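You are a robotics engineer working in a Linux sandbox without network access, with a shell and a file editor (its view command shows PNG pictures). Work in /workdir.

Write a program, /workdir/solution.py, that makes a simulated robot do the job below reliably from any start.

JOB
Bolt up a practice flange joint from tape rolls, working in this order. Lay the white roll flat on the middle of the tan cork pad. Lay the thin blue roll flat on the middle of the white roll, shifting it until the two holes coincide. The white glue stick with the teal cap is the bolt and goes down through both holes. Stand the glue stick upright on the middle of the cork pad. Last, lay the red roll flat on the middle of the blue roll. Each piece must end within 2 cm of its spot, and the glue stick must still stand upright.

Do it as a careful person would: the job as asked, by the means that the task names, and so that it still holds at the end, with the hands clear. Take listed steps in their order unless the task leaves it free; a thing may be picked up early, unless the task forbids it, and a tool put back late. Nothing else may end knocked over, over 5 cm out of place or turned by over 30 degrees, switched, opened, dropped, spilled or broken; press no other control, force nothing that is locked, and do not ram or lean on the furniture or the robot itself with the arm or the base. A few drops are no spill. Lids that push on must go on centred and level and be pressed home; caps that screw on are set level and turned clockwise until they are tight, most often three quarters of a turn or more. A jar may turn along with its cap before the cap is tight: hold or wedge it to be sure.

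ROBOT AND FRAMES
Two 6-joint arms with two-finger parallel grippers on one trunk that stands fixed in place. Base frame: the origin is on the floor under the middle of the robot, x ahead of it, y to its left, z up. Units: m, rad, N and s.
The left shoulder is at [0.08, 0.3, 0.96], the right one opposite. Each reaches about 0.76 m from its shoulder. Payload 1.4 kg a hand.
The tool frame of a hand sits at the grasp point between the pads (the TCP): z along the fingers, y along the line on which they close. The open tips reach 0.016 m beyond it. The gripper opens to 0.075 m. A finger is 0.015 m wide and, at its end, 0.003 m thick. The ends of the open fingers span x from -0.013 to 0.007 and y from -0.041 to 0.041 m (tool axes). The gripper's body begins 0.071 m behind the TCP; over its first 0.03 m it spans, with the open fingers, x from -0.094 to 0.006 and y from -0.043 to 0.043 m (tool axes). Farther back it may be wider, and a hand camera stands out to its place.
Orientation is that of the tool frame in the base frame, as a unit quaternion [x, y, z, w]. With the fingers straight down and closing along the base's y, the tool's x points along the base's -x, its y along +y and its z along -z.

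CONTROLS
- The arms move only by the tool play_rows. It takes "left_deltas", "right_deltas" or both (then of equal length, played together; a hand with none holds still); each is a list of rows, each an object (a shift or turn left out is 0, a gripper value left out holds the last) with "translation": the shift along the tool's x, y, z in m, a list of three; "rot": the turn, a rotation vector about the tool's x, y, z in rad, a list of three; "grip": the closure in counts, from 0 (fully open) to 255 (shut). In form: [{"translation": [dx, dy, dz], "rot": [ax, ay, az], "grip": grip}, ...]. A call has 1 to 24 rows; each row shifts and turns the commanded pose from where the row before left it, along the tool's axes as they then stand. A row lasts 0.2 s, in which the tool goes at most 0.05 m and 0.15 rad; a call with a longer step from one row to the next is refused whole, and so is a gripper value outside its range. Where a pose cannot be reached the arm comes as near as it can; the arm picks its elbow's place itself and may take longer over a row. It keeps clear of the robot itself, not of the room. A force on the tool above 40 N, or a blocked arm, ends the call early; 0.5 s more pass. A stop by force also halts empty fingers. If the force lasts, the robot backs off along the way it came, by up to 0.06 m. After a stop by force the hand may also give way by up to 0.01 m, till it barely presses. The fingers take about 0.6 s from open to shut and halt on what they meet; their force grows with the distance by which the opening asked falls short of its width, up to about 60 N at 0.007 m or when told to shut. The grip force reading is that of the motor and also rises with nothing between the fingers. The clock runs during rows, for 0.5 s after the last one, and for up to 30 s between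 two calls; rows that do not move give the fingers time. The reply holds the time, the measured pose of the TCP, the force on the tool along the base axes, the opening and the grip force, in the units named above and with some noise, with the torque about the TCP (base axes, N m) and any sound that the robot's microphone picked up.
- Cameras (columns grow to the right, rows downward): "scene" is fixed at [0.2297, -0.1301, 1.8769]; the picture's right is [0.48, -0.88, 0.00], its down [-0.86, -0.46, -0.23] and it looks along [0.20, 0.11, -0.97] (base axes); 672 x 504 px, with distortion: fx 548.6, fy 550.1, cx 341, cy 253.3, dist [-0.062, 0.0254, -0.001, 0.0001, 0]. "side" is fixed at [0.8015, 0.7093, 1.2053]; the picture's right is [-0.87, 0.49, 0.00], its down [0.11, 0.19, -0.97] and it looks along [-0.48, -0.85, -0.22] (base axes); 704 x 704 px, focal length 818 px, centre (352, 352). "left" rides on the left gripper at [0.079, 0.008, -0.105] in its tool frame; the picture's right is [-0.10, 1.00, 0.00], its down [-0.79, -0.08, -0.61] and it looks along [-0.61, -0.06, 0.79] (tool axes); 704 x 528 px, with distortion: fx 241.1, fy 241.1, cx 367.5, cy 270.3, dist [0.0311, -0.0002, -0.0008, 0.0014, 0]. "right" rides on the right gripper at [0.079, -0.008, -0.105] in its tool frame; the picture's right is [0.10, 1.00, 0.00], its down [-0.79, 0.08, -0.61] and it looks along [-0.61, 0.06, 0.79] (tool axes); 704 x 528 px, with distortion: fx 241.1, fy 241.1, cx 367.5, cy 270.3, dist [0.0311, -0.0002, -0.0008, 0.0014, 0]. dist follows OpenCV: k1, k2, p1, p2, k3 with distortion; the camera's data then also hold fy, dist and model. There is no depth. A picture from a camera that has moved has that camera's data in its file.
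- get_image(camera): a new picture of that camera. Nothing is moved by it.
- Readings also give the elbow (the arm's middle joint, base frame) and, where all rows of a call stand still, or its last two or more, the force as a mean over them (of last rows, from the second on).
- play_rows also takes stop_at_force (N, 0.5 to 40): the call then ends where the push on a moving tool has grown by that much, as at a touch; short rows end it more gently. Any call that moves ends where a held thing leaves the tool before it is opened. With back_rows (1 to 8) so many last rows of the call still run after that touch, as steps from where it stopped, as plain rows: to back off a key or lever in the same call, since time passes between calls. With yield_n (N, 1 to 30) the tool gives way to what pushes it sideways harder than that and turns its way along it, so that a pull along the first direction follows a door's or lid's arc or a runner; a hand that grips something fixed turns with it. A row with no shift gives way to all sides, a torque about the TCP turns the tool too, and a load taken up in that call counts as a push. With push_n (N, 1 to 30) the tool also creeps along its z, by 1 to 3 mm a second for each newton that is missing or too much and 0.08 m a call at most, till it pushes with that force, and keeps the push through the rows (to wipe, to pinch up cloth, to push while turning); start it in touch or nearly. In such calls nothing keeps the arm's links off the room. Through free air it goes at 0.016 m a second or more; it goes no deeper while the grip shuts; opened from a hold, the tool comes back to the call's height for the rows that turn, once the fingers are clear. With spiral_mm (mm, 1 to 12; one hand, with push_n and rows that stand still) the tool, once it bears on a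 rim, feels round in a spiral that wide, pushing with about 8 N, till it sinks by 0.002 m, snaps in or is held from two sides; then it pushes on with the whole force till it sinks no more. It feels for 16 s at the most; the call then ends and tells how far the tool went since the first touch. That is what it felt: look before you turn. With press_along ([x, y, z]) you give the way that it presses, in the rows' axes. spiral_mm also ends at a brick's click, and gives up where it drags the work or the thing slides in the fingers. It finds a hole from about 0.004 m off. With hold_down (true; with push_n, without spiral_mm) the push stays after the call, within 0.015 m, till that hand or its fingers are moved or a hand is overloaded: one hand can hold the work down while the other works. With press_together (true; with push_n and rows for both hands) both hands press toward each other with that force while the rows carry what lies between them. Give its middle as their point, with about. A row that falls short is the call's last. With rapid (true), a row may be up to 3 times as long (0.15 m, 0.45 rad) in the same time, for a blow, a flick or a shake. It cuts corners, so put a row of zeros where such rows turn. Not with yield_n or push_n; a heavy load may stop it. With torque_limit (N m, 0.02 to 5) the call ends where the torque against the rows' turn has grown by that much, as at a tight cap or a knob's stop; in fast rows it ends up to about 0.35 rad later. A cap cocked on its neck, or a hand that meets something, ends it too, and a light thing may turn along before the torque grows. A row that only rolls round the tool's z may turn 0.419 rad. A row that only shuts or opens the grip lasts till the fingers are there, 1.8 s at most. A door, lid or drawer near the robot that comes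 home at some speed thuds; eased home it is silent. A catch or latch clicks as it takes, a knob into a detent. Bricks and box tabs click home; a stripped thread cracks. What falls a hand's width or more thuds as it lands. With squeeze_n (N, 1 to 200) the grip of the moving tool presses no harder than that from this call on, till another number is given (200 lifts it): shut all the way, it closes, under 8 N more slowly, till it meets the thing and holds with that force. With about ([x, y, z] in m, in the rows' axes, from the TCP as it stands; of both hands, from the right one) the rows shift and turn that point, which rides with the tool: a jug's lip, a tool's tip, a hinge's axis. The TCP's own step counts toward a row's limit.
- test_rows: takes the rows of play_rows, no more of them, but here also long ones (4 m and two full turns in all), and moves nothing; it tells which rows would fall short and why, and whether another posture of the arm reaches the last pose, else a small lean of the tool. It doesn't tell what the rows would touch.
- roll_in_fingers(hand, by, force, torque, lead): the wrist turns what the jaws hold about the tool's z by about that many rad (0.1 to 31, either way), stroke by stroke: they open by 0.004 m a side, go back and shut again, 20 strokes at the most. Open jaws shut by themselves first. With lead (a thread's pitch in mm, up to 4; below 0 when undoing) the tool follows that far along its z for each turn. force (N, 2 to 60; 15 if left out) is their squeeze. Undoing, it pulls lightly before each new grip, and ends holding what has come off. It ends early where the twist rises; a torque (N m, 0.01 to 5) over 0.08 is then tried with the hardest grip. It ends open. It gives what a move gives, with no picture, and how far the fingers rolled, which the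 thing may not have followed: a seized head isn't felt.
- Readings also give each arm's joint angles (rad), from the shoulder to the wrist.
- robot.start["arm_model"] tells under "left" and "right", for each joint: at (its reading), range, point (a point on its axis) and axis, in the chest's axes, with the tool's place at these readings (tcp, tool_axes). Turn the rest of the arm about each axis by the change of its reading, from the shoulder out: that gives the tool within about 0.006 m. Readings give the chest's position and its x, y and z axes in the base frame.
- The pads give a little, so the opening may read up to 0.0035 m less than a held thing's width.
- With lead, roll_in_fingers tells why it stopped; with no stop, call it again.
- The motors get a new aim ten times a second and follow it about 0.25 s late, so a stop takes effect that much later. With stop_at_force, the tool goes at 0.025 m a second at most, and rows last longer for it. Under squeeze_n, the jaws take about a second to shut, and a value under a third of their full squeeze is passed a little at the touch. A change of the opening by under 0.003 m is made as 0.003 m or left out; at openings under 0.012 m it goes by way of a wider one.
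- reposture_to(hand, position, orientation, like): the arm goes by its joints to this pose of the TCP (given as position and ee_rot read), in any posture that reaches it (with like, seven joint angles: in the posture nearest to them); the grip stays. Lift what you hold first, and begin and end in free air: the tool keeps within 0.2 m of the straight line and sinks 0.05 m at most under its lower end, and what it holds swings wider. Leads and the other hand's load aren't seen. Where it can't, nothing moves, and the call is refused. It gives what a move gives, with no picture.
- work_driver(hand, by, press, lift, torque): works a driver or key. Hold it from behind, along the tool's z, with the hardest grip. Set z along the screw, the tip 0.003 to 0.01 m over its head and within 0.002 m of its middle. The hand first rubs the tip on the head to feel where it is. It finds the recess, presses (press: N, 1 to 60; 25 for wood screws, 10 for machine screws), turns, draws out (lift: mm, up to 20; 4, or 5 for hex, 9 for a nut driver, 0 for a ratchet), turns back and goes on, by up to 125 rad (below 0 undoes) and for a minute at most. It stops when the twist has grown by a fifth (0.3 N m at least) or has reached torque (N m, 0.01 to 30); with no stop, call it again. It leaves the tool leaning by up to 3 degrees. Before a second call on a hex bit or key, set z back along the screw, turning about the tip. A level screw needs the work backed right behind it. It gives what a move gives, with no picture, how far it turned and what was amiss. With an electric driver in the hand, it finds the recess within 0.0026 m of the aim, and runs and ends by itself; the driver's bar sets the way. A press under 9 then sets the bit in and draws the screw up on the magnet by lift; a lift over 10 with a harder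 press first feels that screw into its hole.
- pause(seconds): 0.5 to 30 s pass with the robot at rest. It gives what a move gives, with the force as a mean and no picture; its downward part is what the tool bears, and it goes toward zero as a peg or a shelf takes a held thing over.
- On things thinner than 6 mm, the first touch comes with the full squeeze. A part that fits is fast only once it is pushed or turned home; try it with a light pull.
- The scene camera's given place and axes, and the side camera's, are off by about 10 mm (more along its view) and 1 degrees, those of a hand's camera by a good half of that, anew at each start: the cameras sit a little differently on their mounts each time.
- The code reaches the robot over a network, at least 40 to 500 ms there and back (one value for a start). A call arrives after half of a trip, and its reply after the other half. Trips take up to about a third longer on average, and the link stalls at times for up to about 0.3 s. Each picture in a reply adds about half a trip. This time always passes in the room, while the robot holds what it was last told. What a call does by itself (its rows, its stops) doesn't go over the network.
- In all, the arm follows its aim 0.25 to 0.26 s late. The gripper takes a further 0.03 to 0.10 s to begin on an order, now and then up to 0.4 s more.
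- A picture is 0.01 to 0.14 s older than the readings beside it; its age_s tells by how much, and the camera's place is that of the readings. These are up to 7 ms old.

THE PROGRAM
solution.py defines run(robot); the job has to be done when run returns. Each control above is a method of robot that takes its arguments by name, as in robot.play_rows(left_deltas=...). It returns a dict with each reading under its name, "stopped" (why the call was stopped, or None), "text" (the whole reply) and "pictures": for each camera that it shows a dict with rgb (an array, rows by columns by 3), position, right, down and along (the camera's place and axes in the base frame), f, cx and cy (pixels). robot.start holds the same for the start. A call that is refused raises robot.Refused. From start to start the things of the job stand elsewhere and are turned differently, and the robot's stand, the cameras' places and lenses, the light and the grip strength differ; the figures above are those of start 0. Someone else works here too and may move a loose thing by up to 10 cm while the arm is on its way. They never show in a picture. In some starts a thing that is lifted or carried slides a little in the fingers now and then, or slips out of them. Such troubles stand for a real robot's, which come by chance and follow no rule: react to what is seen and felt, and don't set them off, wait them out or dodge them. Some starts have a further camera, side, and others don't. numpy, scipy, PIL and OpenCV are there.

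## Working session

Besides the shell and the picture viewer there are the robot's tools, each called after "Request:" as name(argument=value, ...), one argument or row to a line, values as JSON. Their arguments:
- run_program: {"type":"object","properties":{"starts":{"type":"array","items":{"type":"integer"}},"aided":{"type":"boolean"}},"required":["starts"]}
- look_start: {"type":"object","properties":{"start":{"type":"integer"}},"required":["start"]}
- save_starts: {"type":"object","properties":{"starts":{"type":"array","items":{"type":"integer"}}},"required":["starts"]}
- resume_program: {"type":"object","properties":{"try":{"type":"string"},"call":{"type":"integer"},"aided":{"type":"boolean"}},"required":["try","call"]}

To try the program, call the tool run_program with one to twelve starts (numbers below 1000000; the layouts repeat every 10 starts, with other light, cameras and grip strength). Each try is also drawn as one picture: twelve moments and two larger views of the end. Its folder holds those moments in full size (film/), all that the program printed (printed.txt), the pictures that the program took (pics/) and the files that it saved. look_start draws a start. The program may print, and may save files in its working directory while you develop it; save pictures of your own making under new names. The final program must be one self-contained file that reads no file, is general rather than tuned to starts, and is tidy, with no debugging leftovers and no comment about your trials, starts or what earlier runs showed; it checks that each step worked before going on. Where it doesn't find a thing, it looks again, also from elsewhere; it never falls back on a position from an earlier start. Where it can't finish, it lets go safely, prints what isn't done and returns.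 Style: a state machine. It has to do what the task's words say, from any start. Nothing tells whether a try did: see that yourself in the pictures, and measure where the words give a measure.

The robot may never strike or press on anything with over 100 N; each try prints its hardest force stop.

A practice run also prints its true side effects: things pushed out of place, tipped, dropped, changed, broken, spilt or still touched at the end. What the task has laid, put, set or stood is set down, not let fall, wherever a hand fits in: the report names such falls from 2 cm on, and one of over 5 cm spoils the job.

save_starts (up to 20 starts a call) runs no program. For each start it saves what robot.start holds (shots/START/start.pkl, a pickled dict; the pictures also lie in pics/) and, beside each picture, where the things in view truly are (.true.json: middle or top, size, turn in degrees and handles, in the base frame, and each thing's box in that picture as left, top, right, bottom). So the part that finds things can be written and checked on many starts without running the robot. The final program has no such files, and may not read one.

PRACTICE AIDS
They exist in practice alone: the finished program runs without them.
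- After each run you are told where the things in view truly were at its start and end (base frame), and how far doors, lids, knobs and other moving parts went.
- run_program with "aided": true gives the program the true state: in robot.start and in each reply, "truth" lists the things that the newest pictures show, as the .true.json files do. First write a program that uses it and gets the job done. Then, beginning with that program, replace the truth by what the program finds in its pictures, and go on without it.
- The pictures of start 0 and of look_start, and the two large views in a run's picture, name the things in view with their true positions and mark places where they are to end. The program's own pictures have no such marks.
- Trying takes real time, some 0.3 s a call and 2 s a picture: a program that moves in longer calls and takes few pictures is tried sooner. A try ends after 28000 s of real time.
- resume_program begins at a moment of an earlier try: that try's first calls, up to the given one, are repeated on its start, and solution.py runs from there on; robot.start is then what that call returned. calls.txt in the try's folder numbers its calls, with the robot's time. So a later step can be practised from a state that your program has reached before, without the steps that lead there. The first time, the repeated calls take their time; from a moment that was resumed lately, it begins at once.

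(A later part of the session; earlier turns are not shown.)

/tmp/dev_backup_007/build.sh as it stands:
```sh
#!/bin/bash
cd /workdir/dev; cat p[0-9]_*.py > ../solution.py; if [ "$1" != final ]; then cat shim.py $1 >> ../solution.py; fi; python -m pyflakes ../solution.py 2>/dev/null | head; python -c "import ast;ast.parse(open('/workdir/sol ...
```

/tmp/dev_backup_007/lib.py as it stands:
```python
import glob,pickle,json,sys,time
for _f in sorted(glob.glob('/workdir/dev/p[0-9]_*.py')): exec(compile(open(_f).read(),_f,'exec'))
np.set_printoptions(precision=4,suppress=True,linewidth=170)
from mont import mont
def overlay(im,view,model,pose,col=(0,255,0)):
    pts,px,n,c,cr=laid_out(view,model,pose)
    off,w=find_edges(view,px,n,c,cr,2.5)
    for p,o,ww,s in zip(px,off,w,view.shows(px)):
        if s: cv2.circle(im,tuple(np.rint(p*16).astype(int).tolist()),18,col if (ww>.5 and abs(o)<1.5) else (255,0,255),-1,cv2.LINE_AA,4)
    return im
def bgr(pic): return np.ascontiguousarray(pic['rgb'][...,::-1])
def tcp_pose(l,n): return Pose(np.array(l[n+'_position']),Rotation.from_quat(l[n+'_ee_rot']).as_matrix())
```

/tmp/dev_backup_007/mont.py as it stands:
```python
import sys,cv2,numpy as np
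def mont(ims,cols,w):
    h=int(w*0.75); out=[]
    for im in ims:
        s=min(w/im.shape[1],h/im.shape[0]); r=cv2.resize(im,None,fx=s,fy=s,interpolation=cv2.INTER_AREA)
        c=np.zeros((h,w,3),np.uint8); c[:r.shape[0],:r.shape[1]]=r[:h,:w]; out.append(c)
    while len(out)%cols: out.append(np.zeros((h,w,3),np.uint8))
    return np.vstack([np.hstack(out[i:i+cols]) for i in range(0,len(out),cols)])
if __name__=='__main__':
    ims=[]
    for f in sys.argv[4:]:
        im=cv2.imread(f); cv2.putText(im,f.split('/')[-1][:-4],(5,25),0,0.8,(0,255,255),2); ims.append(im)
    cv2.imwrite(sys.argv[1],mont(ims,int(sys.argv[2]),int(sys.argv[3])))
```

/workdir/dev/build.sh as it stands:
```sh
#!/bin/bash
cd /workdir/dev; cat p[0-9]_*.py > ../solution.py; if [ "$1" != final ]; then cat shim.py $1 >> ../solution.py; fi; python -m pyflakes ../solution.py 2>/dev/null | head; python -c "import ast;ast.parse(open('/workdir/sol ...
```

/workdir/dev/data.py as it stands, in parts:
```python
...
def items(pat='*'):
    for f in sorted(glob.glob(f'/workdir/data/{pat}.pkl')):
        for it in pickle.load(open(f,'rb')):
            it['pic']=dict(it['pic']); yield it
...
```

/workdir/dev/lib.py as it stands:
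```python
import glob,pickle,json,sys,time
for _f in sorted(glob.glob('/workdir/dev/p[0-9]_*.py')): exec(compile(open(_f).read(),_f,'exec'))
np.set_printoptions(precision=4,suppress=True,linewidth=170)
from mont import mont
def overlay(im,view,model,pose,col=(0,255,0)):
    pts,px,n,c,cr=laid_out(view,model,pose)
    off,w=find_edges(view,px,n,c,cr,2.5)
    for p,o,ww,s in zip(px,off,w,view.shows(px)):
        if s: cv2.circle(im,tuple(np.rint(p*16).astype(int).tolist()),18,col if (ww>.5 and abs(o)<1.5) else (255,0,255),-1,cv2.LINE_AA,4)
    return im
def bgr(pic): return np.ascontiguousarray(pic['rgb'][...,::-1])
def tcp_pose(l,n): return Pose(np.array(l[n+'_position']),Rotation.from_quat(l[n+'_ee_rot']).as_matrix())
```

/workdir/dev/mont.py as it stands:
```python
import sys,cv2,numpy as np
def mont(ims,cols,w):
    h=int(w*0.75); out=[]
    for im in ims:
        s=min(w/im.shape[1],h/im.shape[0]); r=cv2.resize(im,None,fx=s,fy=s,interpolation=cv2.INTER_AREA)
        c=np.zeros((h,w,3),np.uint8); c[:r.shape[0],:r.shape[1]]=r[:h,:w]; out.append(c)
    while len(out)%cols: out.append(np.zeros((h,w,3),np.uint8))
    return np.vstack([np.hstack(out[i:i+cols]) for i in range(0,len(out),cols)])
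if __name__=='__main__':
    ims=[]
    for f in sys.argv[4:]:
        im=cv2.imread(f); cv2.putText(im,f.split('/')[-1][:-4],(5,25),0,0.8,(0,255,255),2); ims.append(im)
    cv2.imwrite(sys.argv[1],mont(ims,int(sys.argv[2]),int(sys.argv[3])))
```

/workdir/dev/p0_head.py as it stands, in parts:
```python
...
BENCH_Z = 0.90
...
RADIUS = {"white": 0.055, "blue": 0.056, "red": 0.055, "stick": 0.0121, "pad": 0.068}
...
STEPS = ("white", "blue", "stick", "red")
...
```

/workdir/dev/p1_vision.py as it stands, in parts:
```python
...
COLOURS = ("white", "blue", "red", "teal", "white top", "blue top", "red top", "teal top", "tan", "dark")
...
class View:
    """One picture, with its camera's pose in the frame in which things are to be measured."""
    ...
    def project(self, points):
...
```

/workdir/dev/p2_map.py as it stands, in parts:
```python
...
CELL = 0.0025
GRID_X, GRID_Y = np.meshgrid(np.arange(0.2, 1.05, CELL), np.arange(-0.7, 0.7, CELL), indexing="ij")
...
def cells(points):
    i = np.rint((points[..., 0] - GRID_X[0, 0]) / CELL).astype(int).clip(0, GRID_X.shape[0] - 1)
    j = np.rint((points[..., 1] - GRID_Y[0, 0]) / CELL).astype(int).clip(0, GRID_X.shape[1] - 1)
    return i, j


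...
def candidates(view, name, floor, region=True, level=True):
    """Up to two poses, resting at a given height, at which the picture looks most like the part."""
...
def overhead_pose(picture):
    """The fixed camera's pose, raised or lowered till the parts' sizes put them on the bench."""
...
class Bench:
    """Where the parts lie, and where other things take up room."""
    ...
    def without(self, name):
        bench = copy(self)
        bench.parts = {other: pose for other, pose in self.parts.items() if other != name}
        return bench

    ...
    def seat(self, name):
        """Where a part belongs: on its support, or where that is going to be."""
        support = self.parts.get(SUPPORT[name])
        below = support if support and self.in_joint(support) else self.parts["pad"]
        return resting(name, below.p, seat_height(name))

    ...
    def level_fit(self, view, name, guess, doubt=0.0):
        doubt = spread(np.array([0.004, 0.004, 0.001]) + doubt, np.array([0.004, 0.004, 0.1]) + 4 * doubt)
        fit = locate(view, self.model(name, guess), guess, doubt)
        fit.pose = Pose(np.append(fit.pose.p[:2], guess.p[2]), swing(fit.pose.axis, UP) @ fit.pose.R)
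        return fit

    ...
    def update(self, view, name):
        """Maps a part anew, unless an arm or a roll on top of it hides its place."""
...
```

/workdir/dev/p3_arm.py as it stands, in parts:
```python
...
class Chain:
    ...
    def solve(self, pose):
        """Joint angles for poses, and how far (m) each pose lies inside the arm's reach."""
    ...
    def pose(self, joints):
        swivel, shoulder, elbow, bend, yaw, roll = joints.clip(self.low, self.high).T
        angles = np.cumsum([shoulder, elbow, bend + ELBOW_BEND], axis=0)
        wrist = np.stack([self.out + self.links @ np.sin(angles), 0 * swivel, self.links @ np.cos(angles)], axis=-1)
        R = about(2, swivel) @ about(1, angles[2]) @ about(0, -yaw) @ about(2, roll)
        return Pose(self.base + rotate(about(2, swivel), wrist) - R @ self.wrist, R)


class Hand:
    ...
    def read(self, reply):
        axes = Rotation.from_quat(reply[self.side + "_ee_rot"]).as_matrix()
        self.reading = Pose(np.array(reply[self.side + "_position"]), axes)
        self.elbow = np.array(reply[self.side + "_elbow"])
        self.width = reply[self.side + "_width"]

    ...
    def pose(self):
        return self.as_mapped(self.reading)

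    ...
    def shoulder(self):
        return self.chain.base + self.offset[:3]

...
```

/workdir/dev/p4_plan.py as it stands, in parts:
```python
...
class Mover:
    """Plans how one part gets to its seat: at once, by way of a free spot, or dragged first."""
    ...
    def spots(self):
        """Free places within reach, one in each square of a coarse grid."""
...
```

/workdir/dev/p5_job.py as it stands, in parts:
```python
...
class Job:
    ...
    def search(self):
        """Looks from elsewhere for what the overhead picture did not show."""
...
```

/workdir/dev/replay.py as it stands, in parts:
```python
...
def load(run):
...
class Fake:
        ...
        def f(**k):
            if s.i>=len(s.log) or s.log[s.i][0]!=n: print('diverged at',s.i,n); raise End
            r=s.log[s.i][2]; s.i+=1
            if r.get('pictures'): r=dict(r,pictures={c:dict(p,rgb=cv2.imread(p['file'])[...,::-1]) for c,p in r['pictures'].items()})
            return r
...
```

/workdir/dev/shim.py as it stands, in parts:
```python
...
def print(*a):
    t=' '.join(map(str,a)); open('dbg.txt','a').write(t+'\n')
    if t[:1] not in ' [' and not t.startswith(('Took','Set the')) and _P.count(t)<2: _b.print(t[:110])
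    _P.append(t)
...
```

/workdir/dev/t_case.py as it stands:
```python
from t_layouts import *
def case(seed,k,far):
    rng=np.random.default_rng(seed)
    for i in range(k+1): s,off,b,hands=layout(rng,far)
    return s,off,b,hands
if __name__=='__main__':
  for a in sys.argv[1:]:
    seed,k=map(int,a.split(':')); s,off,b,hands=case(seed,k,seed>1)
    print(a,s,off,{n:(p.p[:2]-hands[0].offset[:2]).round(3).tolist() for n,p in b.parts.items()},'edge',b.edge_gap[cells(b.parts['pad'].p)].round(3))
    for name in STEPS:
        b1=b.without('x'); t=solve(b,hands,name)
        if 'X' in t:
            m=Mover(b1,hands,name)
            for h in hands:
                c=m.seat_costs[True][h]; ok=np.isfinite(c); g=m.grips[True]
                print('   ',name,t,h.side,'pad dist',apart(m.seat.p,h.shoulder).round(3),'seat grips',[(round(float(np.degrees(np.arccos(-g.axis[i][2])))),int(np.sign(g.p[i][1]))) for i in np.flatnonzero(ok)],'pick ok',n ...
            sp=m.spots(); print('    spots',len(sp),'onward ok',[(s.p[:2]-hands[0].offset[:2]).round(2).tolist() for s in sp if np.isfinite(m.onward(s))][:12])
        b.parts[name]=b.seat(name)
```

```bash
cd /workdir/dev && cat > t_case2.py <<'E'
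from t_case import *
ims=[]
for a in sys.argv[1:]:
    seed,k=map(int,a.split(':')); s,off,b,hands=case(seed,k,seed>1); print(a)
    for name in STEPS:
        b1=b.without('x'); t=solve(b,hands,name)
        if 'X' in t:
            b2=b1.without('x'); solve(b2,hands,name,True)
            im=np.full(GRID_X.shape+(3,),255,np.uint8); im[b.edge_gap<0]=200; im[b.thing_gaps[0][0]<=0]=(120,120,120); im[b.thing_gaps[1][0]<=0]=(60,60,60)
            for bb,th in ((b1,1),(b2,2)):
              for n,p in bb.parts.items():
                i,j=cells(p.p); cv2.circle(im,(int(j),int(i)),int(RADIUS[n]/CELL),dict(white=(0,200,200),blue=(255,0,0),red=(0,0,255),stick=(0,160,0),pad=(0,100,160))[n],th)
            for h in hands:
                c=(h.shoulder[:2]-[0.2,-0.7])/CELL
                for r in (0.6,0.66): cv2.circle(im,(int(c[1]),int(c[0])),int(r/CELL),(200,150,200),1)
            for sp in Mover(b2,hands,name).spots(): i,j=cells(sp.p); cv2.circle(im,(int(j),int(i)),2,(0,0,0),-1)
            ims.append(im[::-1,::-1])
        b.parts[name]=b.seat(name)
cv2.imwrite('/tmp/case.png',np.vstack(ims))
E
OMP_NUM_THREADS=1 python t_case2.py 1:23 2:19 2:30
```

```text
1:23
      ('red', 'drag') r cost 52.09 tilt 70 off 25 roll -28 slack 5 goal [ 0.706 -0.098]
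      None NONE
2:19
      ('blue', 'drag') l cost 48.09 tilt 54 off 24 roll -54 slack 16 goal [0.711 0.222]
      ('blue', 'drag') l cost 46.84 tilt 58 off 0 roll 25 slack 12 goal [0.692 0.225]
      None NONE
2:30
      ('stick', 'carry') l cost 2.87 tilt 60 off -2 roll 0 slack 116 goal [0.52 0.01]
      ('blue', 'drag') l cost 50.18 tilt 54 off 12 roll -44 slack 28 goal [0.661 0.198]
      None NONE
```

View /tmp/case.png

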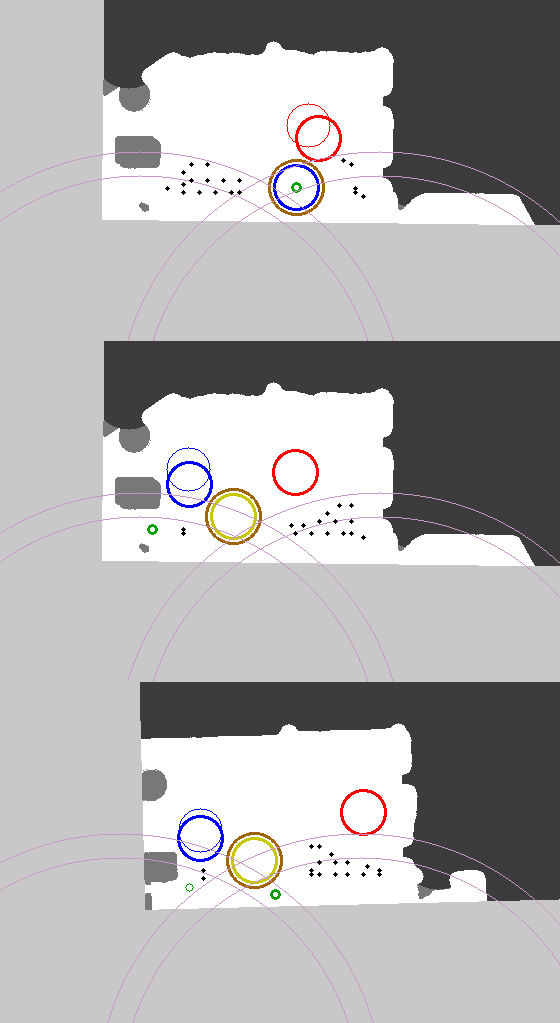

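```bash
cd /workdir/dev && (OMP_NUM_THREADS=1 timeout 550 python t_plan.py 0 1 2 3 4 5 6 7 8 9 > /tmp/a.txt 2>&1 & OMP_NUM_THREADS=1 timeout 550 python t_fallen.py red 3 7 9 0 > /tmp/b.txt 2>&1; wait); grep -v "direct" /tmp/a.txt; grep -c direct /tmp/a.txt; cat /tmp/b.txt
```

```text
1 red drag r cost 4.70 tilt 62 off -12 roll 26 slack 32 goal [ 0.635 -0.214] 1.7
2 red drag r cost 3.41 tilt 58 off 12 roll -58 slack 23 goal [ 0.63  -0.237] 1.0
3 blue drag l cost 5.20 tilt 46 off -0 roll 0 slack 41 goal [0.579 0.095] 2.9
3 red drag r cost 10.53 tilt 70 off -12 roll 28 slack 8 goal [ 0.639 -0.264] 0.7
4 red drag r cost 5.12 tilt 54 off -12 roll 54 slack 40 goal [ 0.637 -0.227] 1.2
5 red drag r cost 3.54 tilt 58 off -24 roll 58 slack 25 goal [ 0.609 -0.106] 0.8
7 red drag r cost 7.89 tilt 64 off 12 roll -64 slack 3 goal [ 0.695 -0.16 ] 1.1
9 red drag r cost 10.10 tilt 66 off -0 roll -66 slack 3 goal [ 0.635 -0.205] 0.9
40
3 red [ 0.64 -0.11]  -180  -150  -120   -90   -60   -30     0    30    60    90   120   150
   lean  0 gap 0.00     .     .     .     .     .    d.     X   dd.    d.     .     .     .
   lean  0 gap 0.03     .     .     .     .     .    d.     X   dd.    d.     .     .     .
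   lean 35 gap 0.00     .     .     .     .     .    d.     X   dd.    d.    r.     .     .
   lean 65 gap 0.00     .     .     .     .     .    d.     X     X    r.    r.     .     .
7 red [ 0.56 -0.02]  -180  -150  -120   -90   -60   -30     0    30    60    90   120   150
   lean  0 gap 0.00     .     .     .     .     .     .     .     .     .     .     .     .
   lean  0 gap 0.03     .     .     .     .     .     .     .     .     .     .     .     .
   lean 35 gap 0.00     .     .     .     .     .    d.     X    d.     .     .     .     .
   lean 65 gap 0.00     .     .     .     .     .    d.     X    d.     .     .     .     .
9 red [ 0.62 -0.02]  -180  -150  -120   -90   -60   -30     0    30    60    90   120   150
   lean  0 gap 0.00     .     .     .     .     .    d.     X    d.     .     .     .     .
   lean  0 gap 0.03     .     .     .     .     .    d.     X    d.     .     .     .     .
   lean 35 gap 0.00     .     .     .     .     .    d.     X    d.     .     .     .     .
   lean 65 gap 0.00     .     .     .     .     .    d.     X    d.     .     .     .     .
0 red [ 0.47 -0.04]  -180  -150  -120   -90   -60   -30     0    30    60    90   120   150
   lean  0 gap 0.00     .     .     .     .     .     .     .     .     .     .     .     .
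   lean  0 gap 0.03     .     .     .     .     .     .     .     .     .     .     .     .
   lean 35 gap 0.00     .     .     .     .     .     .    d.     .     .     .     .     .
   lean 65 gap 0.00     .     .     .     .     .     .    d.     .     .     .     .     .
bad 11 of 192
```

```bash
cd /workdir && grep -h "is not where it was" runs/0*/dbg.txt | sort | uniq -c; grep -l "is not where it was" runs/01[1-9]*/dbg.txt | while read f; do echo -n "$f "; python - "$f" <<'E'
import sys,re,ast
L=open(sys.argv[1]).read().split('\n'); last={}; pend=None; out=[]
for l in L:
    m=re.search(r'map (\{.*?\}) miss',l)
    if m:
        d=ast.literal_eval(m.group(1))
        if pend and pend in d and pend in last: out.append((pend,last[pend][:2],[a-b for a,b in zip(d[pend][:2],last[pend][:2])])); pend=None
        last.update(d)
    m=re.search(r'the (\w+) (\w+) is not where',l)
    if m: pend={'glue':'stick','cork':'pad'}.get(m.group(1),m.group(1))
print(out)
E
done
```

```text
     54 Trouble: the blue roll is not where it was.
      1 Trouble: the cork pad is not where it was.
     19 Trouble: the glue stick is not where it was.
      4 Trouble: the red roll is not where it was.
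     52 Trouble: the white roll is not where it was.
runs/011_start13/dbg.txt [('white', [546, -272], [49, 35])]
runs/012_start24/dbg.txt [('white', [593, -175], [52, -37])]
runs/012_start25/dbg.txt [('white', [557, -154], [41, -54])]
runs/012_start28/dbg.txt [('white', [561, -200], [46, 21])]
runs/012_start29/dbg.txt [('red', [808, -184], [69, 15])]
runs/013_start13/dbg.txt [('blue', [653, 77], [-35, -43])]
runs/013_start27/dbg.txt [('red', [800, -111], [-52, -73])]
runs/013_start47/dbg.txt [('white', [539, -217], [15, -70])]
runs/014_start23/dbg.txt [('white', [520, -265], [59, 45])]
runs/014_start50/dbg.txt [('white', [450, -196], [60, 25])]
runs/014_start54/dbg.txt [('red', [777, -252], [55, 32])]
runs/014_start55/dbg.txt [('blue', [595, 215], [0, 0])]
runs/014_start56/dbg.txt [('white', [513, -290], [29, 91])]
runs/015_start61/dbg.txt [('white', [551, -168], [59, -22])]
runs/016_start8/dbg.txt [('blue', [564, 101], [64, 10])]
runs/017_start11/dbg.txt [('white', [604, -142], [-22, -74])]
runs/017_start19/dbg.txt [('stick', [659, 163], [41, -80])]
runs/018_start73/dbg.txt [('white', [603, -259], [-53, 2])]
runs/018_start75/dbg.txt [('red', [787, -113], [24, 67])]
runs/019_start93/dbg.txt [('blue', [657, 94], [79, -38])]
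runs/019_start97/dbg.txt [('white', [542, -202], [29, 71])]
```

```bash
cd /workdir/dev && ./build.sh && awk 'length>120 {print FILENAME":"FNR": "length}' p[0-9]_*.py
```

```text
(no output)
```

Request:
run_program(
  starts=[90,91,92,94,95,96,98,99,203,204,207,209],
)

```text
start 90: the program ran to its end; ended at 184 s after 117 calls; force stops 0; side effects: none; picture: runs/020_start90/film.png
truly, at the start (base frame, m): parcel tape roll middle [0.433, -0.212, 0.924], turned 81.0 degrees; cork pad middle [0.469, -0.045, 0.904], turned -106.0 degrees; masking tape middle [0.617, 0.064, 0.912], turned -79.0 degrees; glue stick middle [0.42, 0.265, 0.948], turned -14.0 degrees; parcel tape roll middle [0.586, -0.268, 0.924], turned -98.0 degrees; wax sponge middle [0.53, 0.224, 0.916]; care cards drawer middle [0.542, -0.46, 0.755], slid to 0.0 (shut 0.0, open 0.32); swing tags drawer middle [0.542, 0.08, 0.755], slid to 0.0 (shut 0.0, open 0.32); open wax tin middle [0.7, 0.31, 0.908], turned -180.0 degrees
truly, at the end (base frame, m): parcel tape roll middle [0.472, -0.044, 0.932], turned 99.0 degrees; cork pad middle [0.469, -0.045, 0.904], turned -106.0 degrees; masking tape middle [0.474, -0.044, 0.968], turned -84.0 degrees; glue stick middle [0.473, -0.05, 0.956], turned -49.0 degrees; parcel tape roll middle [0.474, -0.042, 1.005], turned -88.0 degrees; wax sponge middle [0.53, 0.224, 0.916]; care cards drawer middle [0.542, -0.46, 0.755], slid to 0.0 (shut 0.0, open 0.32)
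truly, parts that move: care cards drawer slides from 0 (shut) to 320 (open) mm: 0 at the start, 0 to 0 on the way, 0 at the end; swing tags drawer slides from 0 (shut) to 320 (open) mm: 0 at the start, 0 to 0 on the way, 0 at the end; sensitivity dial turns from 0 (shut) to 70 (open) degrees: -0 at the start, -0 to -0 on the way, -0 at the end
The joint is done.

start 91: the program ran to its end; ended at 196 s after 127 calls; force stops 0; side effects: none; picture: runs/020_start91/film.png
truly, at the start (base frame, m): parcel tape roll middle [0.551, -0.145, 0.924], turned 171.0 degrees; cork pad middle [0.59, 0.01, 0.904], turned -165.0 degrees; masking tape middle [0.639, 0.17, 0.912], turned -163.0 degrees; glue stick middle [0.52, 0.155, 0.948], turned 139.0 degrees; parcel tape roll middle [0.754, -0.226, 0.924], turned 150.0 degrees; wax sponge middle [0.599, 0.3, 0.916]; care cards drawer middle [0.642, -0.46, 0.755], slid to 0.0 (shut 0.0, open 0.32); swing tags drawer middle [0.642, 0.08, 0.755], slid to 0.0 (shut 0.0, open 0.32); open wax tin middle [0.8, 0.31, 0.908], turned -180.0 degrees
truly, at the end (base frame, m): parcel tape roll middle [0.593, 0.011, 0.932], turned -171.0 degrees; cork pad middle [0.59, 0.01, 0.904], turned -165.0 degrees; masking tape middle [0.596, 0.01, 0.968], turned 147.0 degrees; glue stick middle [0.595, 0.012, 0.956], turned 124.0 degrees; parcel tape roll middle [0.599, 0.012, 1.005], turned 167.0 degrees; wax sponge middle [0.599, 0.3, 0.916]
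truly, parts that move: care cards drawer slides from 0 (shut) to 320 (open) mm: 0 at the start, 0 to 0 on the way, 0 at the end; swing tags drawer slides from 0 (shut) to 320 (open) mm: 0 at the start, 0 to 0 on the way, 0 at the end; sensitivity dial turns from 0 (shut) to 70 (open) degrees: -0 at the start, -0 to -0 on the way, -0 at the end
The joint is done.

start 92: the program ran to its end; ended at 240 s after 150 calls; force stops 0; side effects: none; picture: runs/020_start92/film.png
truly, at the start (base frame, m): parcel tape roll middle [0.548, -0.228, 0.924], turned -84.0 degrees; cork pad middle [0.57, -0.055, 0.904], turned 21.0 degrees; masking tape middle [0.546, 0.103, 0.912], turned -25.0 degrees; glue stick middle [0.515, 0.234, 0.948], turned 90.0 degrees; parcel tape roll middle [0.779, -0.178, 0.924], turned 170.0 degrees; wax sponge middle [0.63, 0.246, 0.916]; care cards drawer middle [0.642, -0.56, 0.755], slid to 0.0 (shut 0.0, open 0.32); swing tags drawer middle [0.642, -0.02, 0.755], slid to 0.0 (shut 0.0, open 0.32); open wax tin middle [0.8, 0.21, 0.908], turned -180.0 degrees
truly, at the end (base frame, m): parcel tape roll middle [0.573, -0.055, 0.932], turned -61.0 degrees; cork pad middle [0.57, -0.055, 0.904], turned 21.0 degrees; masking tape middle [0.576, -0.054, 0.968], turned -50.0 degrees; glue stick middle [0.574, -0.058, 0.956], turned 60.0 degrees; parcel tape roll middle [0.577, -0.053, 1.005], turned -146.0 degrees; wax sponge middle [0.63, 0.246, 0.916]
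truly, parts that move: care cards drawer slides from 0 (shut) to 320 (open) mm: 0 at the start, 0 to 0 on the way, 0 at the end; swing tags drawer slides from 0 (shut) to 320 (open) mm: 0 at the start, 0 to 0 on the way, 0 at the end
Looking again for the cork pad.
Looking again for the cork pad.
Drew the red roll nearer.
The joint is done.

start 94: the program ran to its end; ended at 216 s after 143 calls; force stops 0; side effects: none; picture: runs/020_start94/film.png
truly, at the start (base frame, m): parcel tape roll middle [0.586, -0.178, 0.924], turned 121.0 degrees; cork pad middle [0.601, 0.007, 0.904], turned 89.0 degrees; masking tape middle [0.663, 0.162, 0.912], turned -108.0 degrees; glue stick middle [0.561, 0.235, 0.948], turned -24.0 degrees; parcel tape roll middle [0.756, -0.242, 0.924], turned -137.0 degrees; wax sponge middle [0.68, 0.296, 0.916]; care cards drawer middle [0.692, -0.51, 0.755], slid to 0.0 (shut 0.0, open 0.32); swing tags drawer middle [0.692, 0.03, 0.755], slid to 0.0 (shut 0.0, open 0.32)
truly, at the end (base frame, m): parcel tape roll middle [0.609, 0.009, 0.932], turned 148.0 degrees; cork pad middle [0.601, 0.007, 0.904], turned 89.0 degrees; masking tape middle [0.611, 0.007, 0.968], turned -131.0 degrees; glue stick middle [0.608, 0.005, 0.956], turned -49.0 degrees; parcel tape roll middle [0.611, 0.007, 1.005], turned -110.0 degrees
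truly, parts that move: care cards drawer slides from 0 (shut) to 320 (open) mm: 0 at the start, 0 to 0 on the way, 0 at the end; swing tags drawer slides from 0 (shut) to 320 (open) mm: 0 at the start, 0 to 0 on the way, 0 at the end; sensitivity dial turns from 0 (shut) to 70 (open) degrees: -0 at the start, -0 to -0 on the way, -0 at the end
Drew the red roll nearer.
The joint is done.

start 95: the program ran to its end; ended at 310 s after 176 calls; force stops 0; side effects: none; picture: runs/020_start95/film.png
truly, at the start (base frame, m): parcel tape roll middle [0.55, -0.145, 0.924], turned -58.0 degrees; cork pad middle [0.527, 0.033, 0.904], turned 80.0 degrees; masking tape middle [0.592, 0.209, 0.912], turned 39.0 degrees; glue stick middle [0.557, 0.323, 0.948], turned 50.0 degrees; parcel tape roll middle [0.766, -0.136, 0.924], turned 151.0 degrees; wax sponge middle [0.661, 0.35, 0.916]; care cards drawer middle [0.642, -0.41, 0.755], slid to 0.0 (shut 0.0, open 0.32); swing tags drawer middle [0.642, 0.13, 0.755], slid to 0.0 (shut 0.0, open 0.32); open wax tin middle [0.8, 0.36, 0.908], turned -180.0 degrees
truly, at the end (base frame, m): parcel tape roll middle [0.53, 0.034, 0.932], turned -39.0 degrees; cork pad middle [0.527, 0.033, 0.904], turned 80.0 degrees; masking tape middle [0.532, 0.033, 0.968], turned 3.0 degrees; glue stick middle [0.531, 0.035, 0.956], turned 15.0 degrees; parcel tape roll middle [0.534, 0.035, 1.005], turned 179.0 degrees; wax sponge middle [0.661, 0.35, 0.916]; care cards drawer middle [0.642, -0.41, 0.755], slid to 0.0 (shut 0.0, open 0.32)
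truly, parts that move: care cards drawer slides from 0 (shut) to 320 (open) mm: 0 at the start, 0 to 0 on the way, 0 at the end; swing tags drawer slides from 0 (shut) to 320 (open) mm: 0 at the start, 0 to 0 on the way, 0 at the end; sensitivity dial turns from 0 (shut) to 70 (open) degrees: -0 at the start, -0 to -0 on the way, -0 at the end
Drew the red roll nearer.
Trouble: the right arm stopped: stopped in row 2 (right hand): the held thing left the tool; the commanded pos
The red roll has slipped out of the fingers.
The joint is done.

start 96: the program ran to its end; ended at 243 s after 163 calls; force stops 0; side effects: none; picture: runs/020_start96/film.png
truly, at the start (base frame, m): parcel tape roll middle [0.539, -0.287, 0.924], turned -3.0 degrees; cork pad middle [0.448, -0.092, 0.904], turned -112.0 degrees; masking tape middle [0.63, 0.0, 0.912], turned -143.0 degrees; glue stick middle [0.472, 0.225, 0.948], turned -177.0 degrees; parcel tape roll middle [0.692, -0.316, 0.924], turned -79.0 degrees; wax sponge middle [0.602, 0.2, 0.916]; care cards drawer middle [0.542, -0.56, 0.755], slid to 0.0 (shut 0.0, open 0.32); swing tags drawer middle [0.542, -0.02, 0.755], slid to 0.0 (shut 0.0, open 0.32); open wax tin middle [0.7, 0.21, 0.908], turned -180.0 degrees
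truly, at the end (base frame, m): parcel tape roll middle [0.451, -0.09, 0.932], turned 26.0 degrees; cork pad middle [0.448, -0.092, 0.904], turned -112.0 degrees; masking tape middle [0.454, -0.093, 0.968], turned -176.0 degrees; glue stick middle [0.452, -0.095, 0.956], turned 153.0 degrees; parcel tape roll middle [0.458, -0.092, 1.005], turned -73.0 degrees; care cards drawer middle [0.542, -0.56, 0.755], slid to 0.0 (shut 0.0, open 0.32); wax sponge middle [0.602, 0.2, 0.916]
truly, parts that move: care cards drawer slides from 0 (shut) to 320 (open) mm: 0 at the start, 0 to 0 on the way, 0 at the end; swing tags drawer slides from 0 (shut) to 320 (open) mm: 0 at the start, 0 to 0 on the way, 0 at the end; sensitivity dial turns from 0 (shut) to 70 (open) degrees: -0 at the start, -0 to -0 on the way, -0 at the end
Trouble: the left arm stopped: stopped in row 5 (left hand): the held thing left the tool; the commanded pose 
The blue roll has slipped out of the fingers.
The joint is done.

start 98: the program ran to its end; ended at 270 s after 173 calls; force stops 0; side effects: none; picture: runs/020_start98/film.png
truly, at the start (base frame, m): parcel tape roll middle [0.545, -0.218, 0.924], turned -57.0 degrees; cork pad middle [0.539, -0.062, 0.904], turned -95.0 degrees; masking tape middle [0.552, 0.094, 0.912], turned 59.0 degrees; glue stick middle [0.661, 0.173, 0.948], turned -53.0 degrees; parcel tape roll middle [0.701, -0.162, 0.924], turned 86.0 degrees; wax sponge middle [0.63, 0.26, 0.916]; care cards drawer middle [0.642, -0.41, 0.755], slid to 0.0 (shut 0.0, open 0.32); swing tags drawer middle [0.642, 0.13, 0.755], slid to 0.0 (shut 0.0, open 0.32); open wax tin middle [0.8, 0.36, 0.908], turned -180.0 degrees
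truly, at the end (base frame, m): parcel tape roll middle [0.541, -0.06, 0.932], turned -32.0 degrees; cork pad middle [0.539, -0.062, 0.904], turned -95.0 degrees; masking tape middle [0.544, -0.063, 0.968], turned 69.0 degrees; glue stick middle [0.54, -0.066, 0.956], turned -83.0 degrees; parcel tape roll middle [0.544, -0.062, 1.005], turned 52.0 degrees; wax sponge middle [0.63, 0.26, 0.916]; care cards drawer middle [0.642, -0.41, 0.755], slid to 0.0 (shut 0.0, open 0.32)
truly, parts that move: care cards drawer slides from 0 (shut) to 320 (open) mm: 0 at the start, 0 to 0 on the way, 0 at the end; swing tags drawer slides from 0 (shut) to 320 (open) mm: 0 at the start, 0 to 0 on the way, 0 at the end; sensitivity dial turns from 0 (shut) to 70 (open) degrees: -0 at the start, -0 to -0 on the way, -0 at the end; needle detector switch turns from -7 (shut) to 7 (open) degrees: -7 at the start, -7 to -7 on the way, -7 at the end
Trouble: the left arm stopped: stopped in row 5 (left hand): the held thing left the tool; the commanded pose 
The blue roll has slipped out of the fingers.
Trouble: the red roll is not where it was.
Drew the red roll nearer.
The joint is done.

start 99: the program ran to its end; ended at 261 s after 177 calls; force stops 0; side effects: none; picture: runs/020_start99/film.png
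truly, at the start (base frame, m): parcel tape roll middle [0.58, -0.184, 0.924], turned 180.0 degrees; cork pad middle [0.621, -0.025, 0.904], turned 174.0 degrees; masking tape middle [0.634, 0.104, 0.912], turned -91.0 degrees; glue stick middle [0.58, 0.218, 0.948], turned -74.0 degrees; parcel tape roll middle [0.813, -0.176, 0.924], turned -53.0 degrees; wax sponge middle [0.641, 0.3, 0.916]; care cards drawer middle [0.692, -0.46, 0.755], slid to 0.0 (shut 0.0, open 0.32); swing tags drawer middle [0.692, 0.08, 0.755], slid to 0.0 (shut 0.0, open 0.32)
truly, at the end (base frame, m): parcel tape roll middle [0.622, -0.026, 0.932], turned 171.0 degrees; cork pad middle [0.621, -0.025, 0.904], turned 174.0 degrees; masking tape middle [0.623, -0.027, 0.968], turned -126.0 degrees; glue stick middle [0.626, -0.026, 0.956], turned -94.0 degrees; parcel tape roll middle [0.622, -0.025, 1.005], turned -59.0 degrees; wax sponge middle [0.641, 0.3, 0.916]
truly, parts that move: care cards drawer slides from 0 (shut) to 320 (open) mm: 0 at the start, 0 to 0 on the way, 0 at the end; swing tags drawer slides from 0 (shut) to 320 (open) mm: 0 at the start, 0 to 0 on the way, 0 at the end; sensitivity dial turns from 0 (shut) to 70 (open) degrees: -0 at the start, -0 to -0 on the way, -0 at the end
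Drew the red roll nearer.
The joint is done.

start 203: the program ran to its end; ended at 296 s after 171 calls; force stops 0; side effects: none; picture: runs/020_start203/film.png
truly, at the start (base frame, m): parcel tape roll middle [0.547, -0.286, 0.924], turned -84.0 degrees; cork pad middle [0.644, -0.109, 0.904], turned -84.0 degrees; masking tape middle [0.653, 0.066, 0.912], turned 155.0 degrees; glue stick middle [0.54, 0.02, 0.948], turned 16.0 degrees; parcel tape roll middle [0.815, -0.302, 0.924], turned -142.0 degrees; wax sponge middle [0.63, 0.211, 0.916]; swing tags drawer middle [0.642, 0.03, 0.755], slid to 0.0 (shut 0.0, open 0.32); open wax tin middle [0.8, 0.26, 0.908], turned -180.0 degrees; care cards drawer middle [0.642, -0.51, 0.755], slid to 0.0 (shut 0.0, open 0.32)
truly, at the end (base frame, m): parcel tape roll middle [0.648, -0.107, 0.932], turned -50.0 degrees; cork pad middle [0.644, -0.109, 0.904], turned -84.0 degrees; masking tape middle [0.652, -0.106, 0.968], turned 153.0 degrees; glue stick middle [0.647, -0.109, 0.956], turned 1.0 degrees; parcel tape roll middle [0.656, -0.106, 1.005], turned -118.0 degrees; wax sponge middle [0.63, 0.211, 0.916]
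truly, parts that move: swing tags drawer slides from 0 (shut) to 320 (open) mm: 0 at the start, 0 to 0 on the way, 0 at the end; care cards drawer slides from 0 (shut) to 320 (open) mm: 0 at the start, 0 to 0 on the way, 0 at the end; sensitivity dial turns from 0 (shut) to 70 (open) degrees: -0 at the start, -0 to -0 on the way, -0 at the end; needle detector switch turns from -7 (shut) to 7 (open) degrees: -7 at the start, -7 to -7 on the way, -7 at the end
Drew the blue roll nearer.
Drew the red roll nearer.
The joint is done.

start 204: the program ran to its end; ended at 335 s after 221 calls; force stops 0; side effects: none; picture: runs/020_start204/film.png
truly, at the start (base frame, m): parcel tape roll middle [0.586, -0.178, 0.924], turned 121.0 degrees; cork pad middle [0.601, 0.007, 0.904], turned 89.0 degrees; masking tape middle [0.663, 0.162, 0.912], turned -108.0 degrees; glue stick middle [0.561, 0.235, 0.948], turned -24.0 degrees; parcel tape roll middle [0.756, -0.242, 0.924], turned -137.0 degrees; wax sponge middle [0.68, 0.296, 0.916]; care cards drawer middle [0.692, -0.51, 0.755], slid to 0.0 (shut 0.0, open 0.32); swing tags drawer middle [0.692, 0.03, 0.755], slid to 0.0 (shut 0.0, open 0.32)
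truly, at the end (base frame, m): parcel tape roll middle [0.605, 0.007, 0.932], turned 144.0 degrees; cork pad middle [0.601, 0.007, 0.904], turned 89.0 degrees; masking tape middle [0.609, 0.004, 0.968], turned 159.0 degrees; glue stick middle [0.607, 0.005, 0.956], turned -44.0 degrees; parcel tape roll middle [0.609, 0.003, 1.005], turned -152.0 degrees
truly, parts that move: care cards drawer slides from 0 (shut) to 320 (open) mm: 0 at the start, 0 to 0 on the way, 0 at the end; swing tags drawer slides from 0 (shut) to 320 (open) mm: 0 at the start, 0 to 0 on the way, 0 at the end; sensitivity dial turns from 0 (shut) to 70 (open) degrees: -0 at the start, -0 to -0 on the way, -0 at the end
Trouble: the left arm stopped: stopped in row 7 (left hand): the held thing left the tool; the commanded pose 
The blue roll has slipped out of the fingers.
Drew the blue roll nearer.
Drew the red roll nearer.
Trouble: the right arm stopped: stopped in row 11 (right hand): the held thing left the tool; the commanded po
The red roll has slipped out of the fingers.
The joint is done.

start 207: the program ran to its end; ended at 318 s after 191 calls; force stops 0; side effects: none; picture: runs/020_start207/film.png
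truly, at the start (base frame, m): parcel tape roll middle [0.533, -0.199, 0.924], turned -6.0 degrees; cork pad middle [0.562, -0.018, 0.904], turned 175.0 degrees; masking tape middle [0.693, 0.178, 0.912], turned 84.0 degrees; glue stick middle [0.525, 0.192, 0.948], turned -176.0 degrees; parcel tape roll middle [0.802, -0.106, 0.924], turned -127.0 degrees; wax sponge middle [0.658, 0.3, 0.916]; care cards drawer middle [0.642, -0.46, 0.755], slid to 0.0 (shut 0.0, open 0.32); swing tags drawer middle [0.642, 0.08, 0.755], slid to 0.0 (shut 0.0, open 0.32); open wax tin middle [0.8, 0.31, 0.908], turned -180.0 degrees
truly, at the end (base frame, m): parcel tape roll middle [0.565, -0.017, 0.932], turned 23.0 degrees; cork pad middle [0.562, -0.018, 0.904], turned 175.0 degrees; masking tape middle [0.565, -0.018, 0.968], turned 84.0 degrees; glue stick middle [0.568, -0.021, 0.956], turned 168.0 degrees; parcel tape roll middle [0.566, -0.016, 1.005], turned -77.0 degrees; wax sponge middle [0.658, 0.3, 0.916]
truly, parts that move: care cards drawer slides from 0 (shut) to 320 (open) mm: 0 at the start, 0 to 0 on the way, 0 at the end; swing tags drawer slides from 0 (shut) to 320 (open) mm: 0 at the start, 0 to 0 on the way, 0 at the end
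Drew the red roll nearer.
Trouble: the right arm stopped: stopped in row 2 (right hand): the held thing left the tool; the commanded pos
The red roll has slipped out of the fingers.
Drew the red roll nearer.
The joint is done.

start 209: the program ran to its end; ended at 259 s after 163 calls; force stops 0; side effects: none; picture: runs/020_start209/film.png
truly, at the start (base frame, m): parcel tape roll middle [0.58, -0.184, 0.924], turned 180.0 degrees; cork pad middle [0.621, -0.025, 0.904], turned 174.0 degrees; masking tape middle [0.634, 0.104, 0.912], turned -91.0 degrees; glue stick middle [0.58, 0.218, 0.948], turned -74.0 degrees; parcel tape roll middle [0.813, -0.176, 0.924], turned -53.0 degrees; wax sponge middle [0.641, 0.3, 0.916]; care cards drawer middle [0.692, -0.46, 0.755], slid to 0.0 (shut 0.0, open 0.32); swing tags drawer middle [0.692, 0.08, 0.755], slid to 0.0 (shut 0.0, open 0.32)
truly, at the end (base frame, m): parcel tape roll middle [0.622, -0.024, 0.932], turned 178.0 degrees; cork pad middle [0.621, -0.025, 0.904], turned 174.0 degrees; masking tape middle [0.621, -0.023, 0.968], turned -128.0 degrees; glue stick middle [0.625, -0.026, 0.956], turned -94.0 degrees; parcel tape roll middle [0.62, -0.023, 1.005], turned -56.0 degrees; wax sponge middle [0.641, 0.3, 0.916]
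truly, parts that move: care cards drawer slides from 0 (shut) to 320 (open) mm: 0 at the start, 0 to 0 on the way, 0 at the end; swing tags drawer slides from 0 (shut) to 320 (open) mm: 0 at the start, 0 to 0 on the way, 0 at the end; sensitivity dial turns from 0 (shut) to 70 (open) degrees: -0 at the start, -0 to -0 on the way, -0 at the end
Trouble: the red roll is not where it was.
Drew the red roll nearer.
The joint is done.
```

```bash
cd /workdir/dev && head -30 ../runs/020_start92/dbg.txt | grep -v "move [12] calls" | cut -c1-220; ls ../runs/020_start92/ | head -20; cat t_find.py; ls ../shots | tr '\n' ' '
```

```text
[0] get_ready
[4] survey
    ov1 map {'red': [778, -182, 924], 'stick': [517, 230, 948], 'blue': [547, 99, 912], 'white': [548, -231, 924]} miss {}
[5] align
    ov2 blue 0.68/118 s0 | stick 0.93/74 s0 | white 0.92/120 s0 do [-3 -3  0] [ 0.1 -0.8 -1.1]
    offsets [([-3, -3, 0], [0.1, -0.8, -1.1]), ([0, 0, 0], [0.0, 0.0, 0.0])] cpu 1
[12] align
    ov3 white 0.89/154 s3 | blue 0.86/105 s0 | red 0.67/110 s0 do [-1  1 14] [-0.  -4.2  0.4]
    offsets [([-3, -3, 0], [0.1, -0.8, -1.1]), ([-1, 1, 14], [-0.0, -4.2, 0.4])] cpu 1
[19] survey
    ov4 map {'red': [779, -182, 924], 'stick': [517, 230, 948], 'blue': [547, 99, 912], 'white': [548, -231, 924]} miss {}
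[20] search
Looking again for the cork pad.
[20] survey
    ov5 map {'red': [779, -182, 924], 'stick': [517, 230, 948], 'blue': [547, 99, 912], 'white': [548, -231, 924]} miss {}
[21] search
Looking again for the cork pad.
[27] pick white right cost 4.07 tilt 59 off -2 roll 0 slack 181 goal [589 -55 932]
    ov6 T white 0.92/101 s1 [ 1 -1  0] | pad 0.58/51 s2 | red 0.67/41 s1 do [-8 -4  4] [-1.  -0.4 -2. ]
    ov7 T white 0.87/98 s0 [ 0 -1  0] | pad 0.44/58 s0 ** | red 0.69/37 s0 do [0 1 0] [-0.  -0.1  0. ]
    ov8 T white 0.83/71 s0 [0 1 0] | pad 0.68/31 s0 | red 0.00/0 s0 ** do [ 0 -1  0] [-0.   0.1  0.2]
    ov held white 0.89/64 s0 [ 0 -2  1] [ 0.2 -0.6 -0. ] w 0.0221
Took the white roll with the right hand.
calls.txt
dbg.txt
film
film.png
log.pkl
ov001_scene.jpg
ov002_look.jpg
ov003_look.jpg
ov004_scene.jpg
ov005_scene.jpg
ov006_white.jpg
ov007_white.jpg
ov008_white.jpg
ov009_scene.jpg
ov010_pad.jpg
ov011_pad.jpg
ov012_pad.jpg
ov013_scene.jpg
ov014_blue.jpg
ov015_blue.jpg
"""t_find.py RUN... : follows the overhead pictures of a run with the present finder (arm masks from the logged readings)."""
import lib,os
from lib import *
from replay import load
class R: pass
def follow(run,calls=None,show=True):
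    d=load(run); r=R(); r.start=d['start']; hands=[Hand(r,n) for n in('left','right')]; b=Bench(); cam=None; out=[]
    for h in hands: h.doubt=spread(.025,.01)
    for i,(n,k,rep) in enumerate(d['log']):
        if 'left_position' in rep:
            for h in hands: h.read(rep)
        if k.get('camera')!='scene': continue
        p=rep['pictures']['scene']; p=dict(p,rgb=cv2.imread(p['file'])[...,::-1]); cam=cam or overhead_pose(p); v=View(p,cam)
        held=[h for h in hands if .01<h.width<.029]
        if held: continue
        if calls and i+1>calls: break
        for h in hands: h.hide_in(v)
        t0=time.time(); T=[]; _t=Bench.tumbled_fits
        def tf(s,v,name,dd): T.append(name); return _t(s,v,name,dd)
        Bench.tumbled_fits=tf; SH={}; _lf=Bench.level_fit
        def lf(s,v,name,g,*a):
            f=_lf(s,v,name,g,*a)
            if not a: SH.setdefault("T"+name,[]).append(round(float(f.share),2))
            return f
        Bench.level_fit=lf; _c=lib.convincing
        def conv(name,f): SH.setdefault(name+('' if f.pose.level else '~'),[]).append(round(float(f.share),2)); return _c(name,f)
        lib.convincing=conv
        for name in (*reversed(STEPS),'pad'):
            b.update(v,name)
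        Bench.tumbled_fits=_t; Bench.level_fit=_lf; lib.convincing=_c; T=' '.join(f'{k}{sorted(SH[k])[::-1][:2]}' for k in SH if 'stick' in k or '~' in k)
        im=bgr(p)
        for k,q in b.parts.items(): overlay(im,v,b.model(k,q),q)
        cv2.imwrite(f'/tmp/ov/{run.split("/")[-1]}_{i+1}.png',im)
        b.map_things(v)
        s=' '.join(f"{k[0]}{','.join(map(str,np.rint(q.p*1e3).astype(int).tolist()))}"+('' if q.level else f' lean {np.degrees(q.lean):.0f}') for k,q in b.parts.items())
        if not out or len(s)!=len(out[-1][0]) or "lean" in s or os.environ.get("ALL"): print(run[-10:],i+1,s,T,round(time.time()-t0,1),flush=True)
        out.append((s,T))
if __name__=='__main__':
    for a in sys.argv[1:]:
        a,_,c=a.partition(':'); follow('/workdir/runs/'+a,int(c) if c else None,2)
0 1 10 100 101 102 103 104 105 106 107 108 109 11 110 111 112 113 114 115 116 117 118 119 12 13 14 15 16 17 18 19 2 3 4 5 6 7 8 9 
```

View /workdir/runs/020_start92/ov004_scene.jpg

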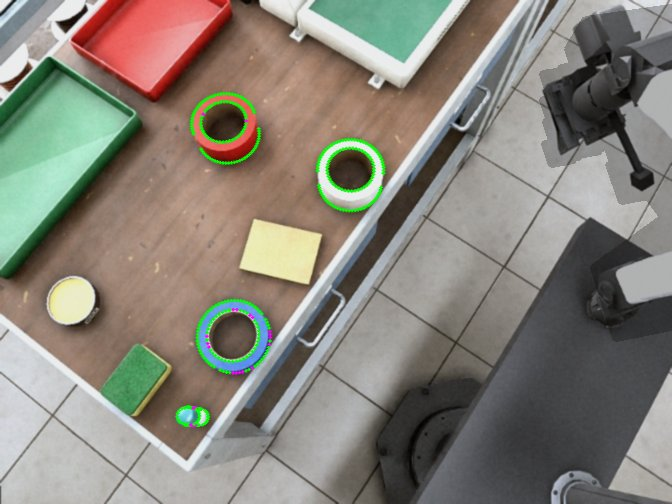

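```bash
cd /workdir/dev && cat > t_pad.py <<'E'
from lib import *
from replay import load
run='../runs/020_start92'; d=load(run)
P=[dict(r['pictures']['scene']) for n,k,r in d['log'] if k.get('camera')=='scene']
ims=[]
for p in P[:2]:
    p['rgb']=cv2.imread(p['file'])[...,::-1]; cam=overhead_pose(p); v=View(p,cam); b=Bench()
    c=candidates(v,'pad',BENCH_Z); print([x.p for x in c])
    for g in c: f=b.level_fit(v,'pad',g); print('   ',f.pose.p,f.share,f.shown)
    px=np.rint(v.project(np.array([.571,-.058,.908]))).astype(int); 
    def uv(x,y):
        r,g,bb=v.rgb[y-4:y+5,x-4:x+5].reshape(-1,3).mean(0)+4; return round(np.log(r/g),3),round(np.log(bb/g),3),round(g)
    print('pad',uv(*px),'raw',p['rgb'][px[1],px[0]],'wood',uv(*np.rint(v.project(np.array([.68,0.0,.9]))).astype(int)))
    ims+= [v.rgb[...,::-1].astype(np.uint8),np.repeat((v.colour[COLOURS.index('tan')]*255).astype(np.uint8)[...,None],3,2)]
cv2.imwrite('/tmp/a.png',np.hstack(ims[:2]))
E
OMP_NUM_THREADS=1 python t_pad.py; sed -n '/^\[27\]/,/Set the white/p' ../runs/020_start92/dbg.txt | grep "map\|T pad\|place"
```

```text
[array([ 0.55 , -0.065,  0.904])]
    [ 0.5512 -0.0641  0.904 ] 0.13206138417377192 96
pad (np.float32(0.013), np.float32(-0.282), 237) raw [255 233 152] wood (np.float32(0.154), np.float32(-0.106), 142)
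[array([ 0.5525, -0.07  ,  0.904 ])]
    [ 0.5523 -0.0687  0.904 ] 0.17224729210829892 96
pad (np.float32(0.012), np.float32(-0.281), 237) raw [252 231 147] wood (np.float32(0.151), np.float32(-0.104), 144)
    ov9 map {'red': [779, -182, 924], 'stick': [517, 230, 948], 'blue': [547, 99, 912], 'pad': [571, -58, 904]} miss {}
[40] place white right cost 2.80 tilt 62 off 5 roll -0 slack 113 goal [571 -58 935]
    ov10 T pad 0.93/74 s0 [-1  0  0] | red 0.91/86 s2 | blue 0.90/55 s0 do [-2  4 -2] [ 0.9 -0.2  0.6]
    ov11 T pad 1.00/68 s0 [0 0 0] | red 0.92/91 s1 | blue 0.87/64 s0 do [0 0 0] [0.  0.3 0.4]
    ov12 T pad 0.81/47 s1 [ 0 -1  0] | red 0.97/78 s0 | stick 0.71/27 s0 do [0 1 1] [ 0.   0.1 -0.2]
```

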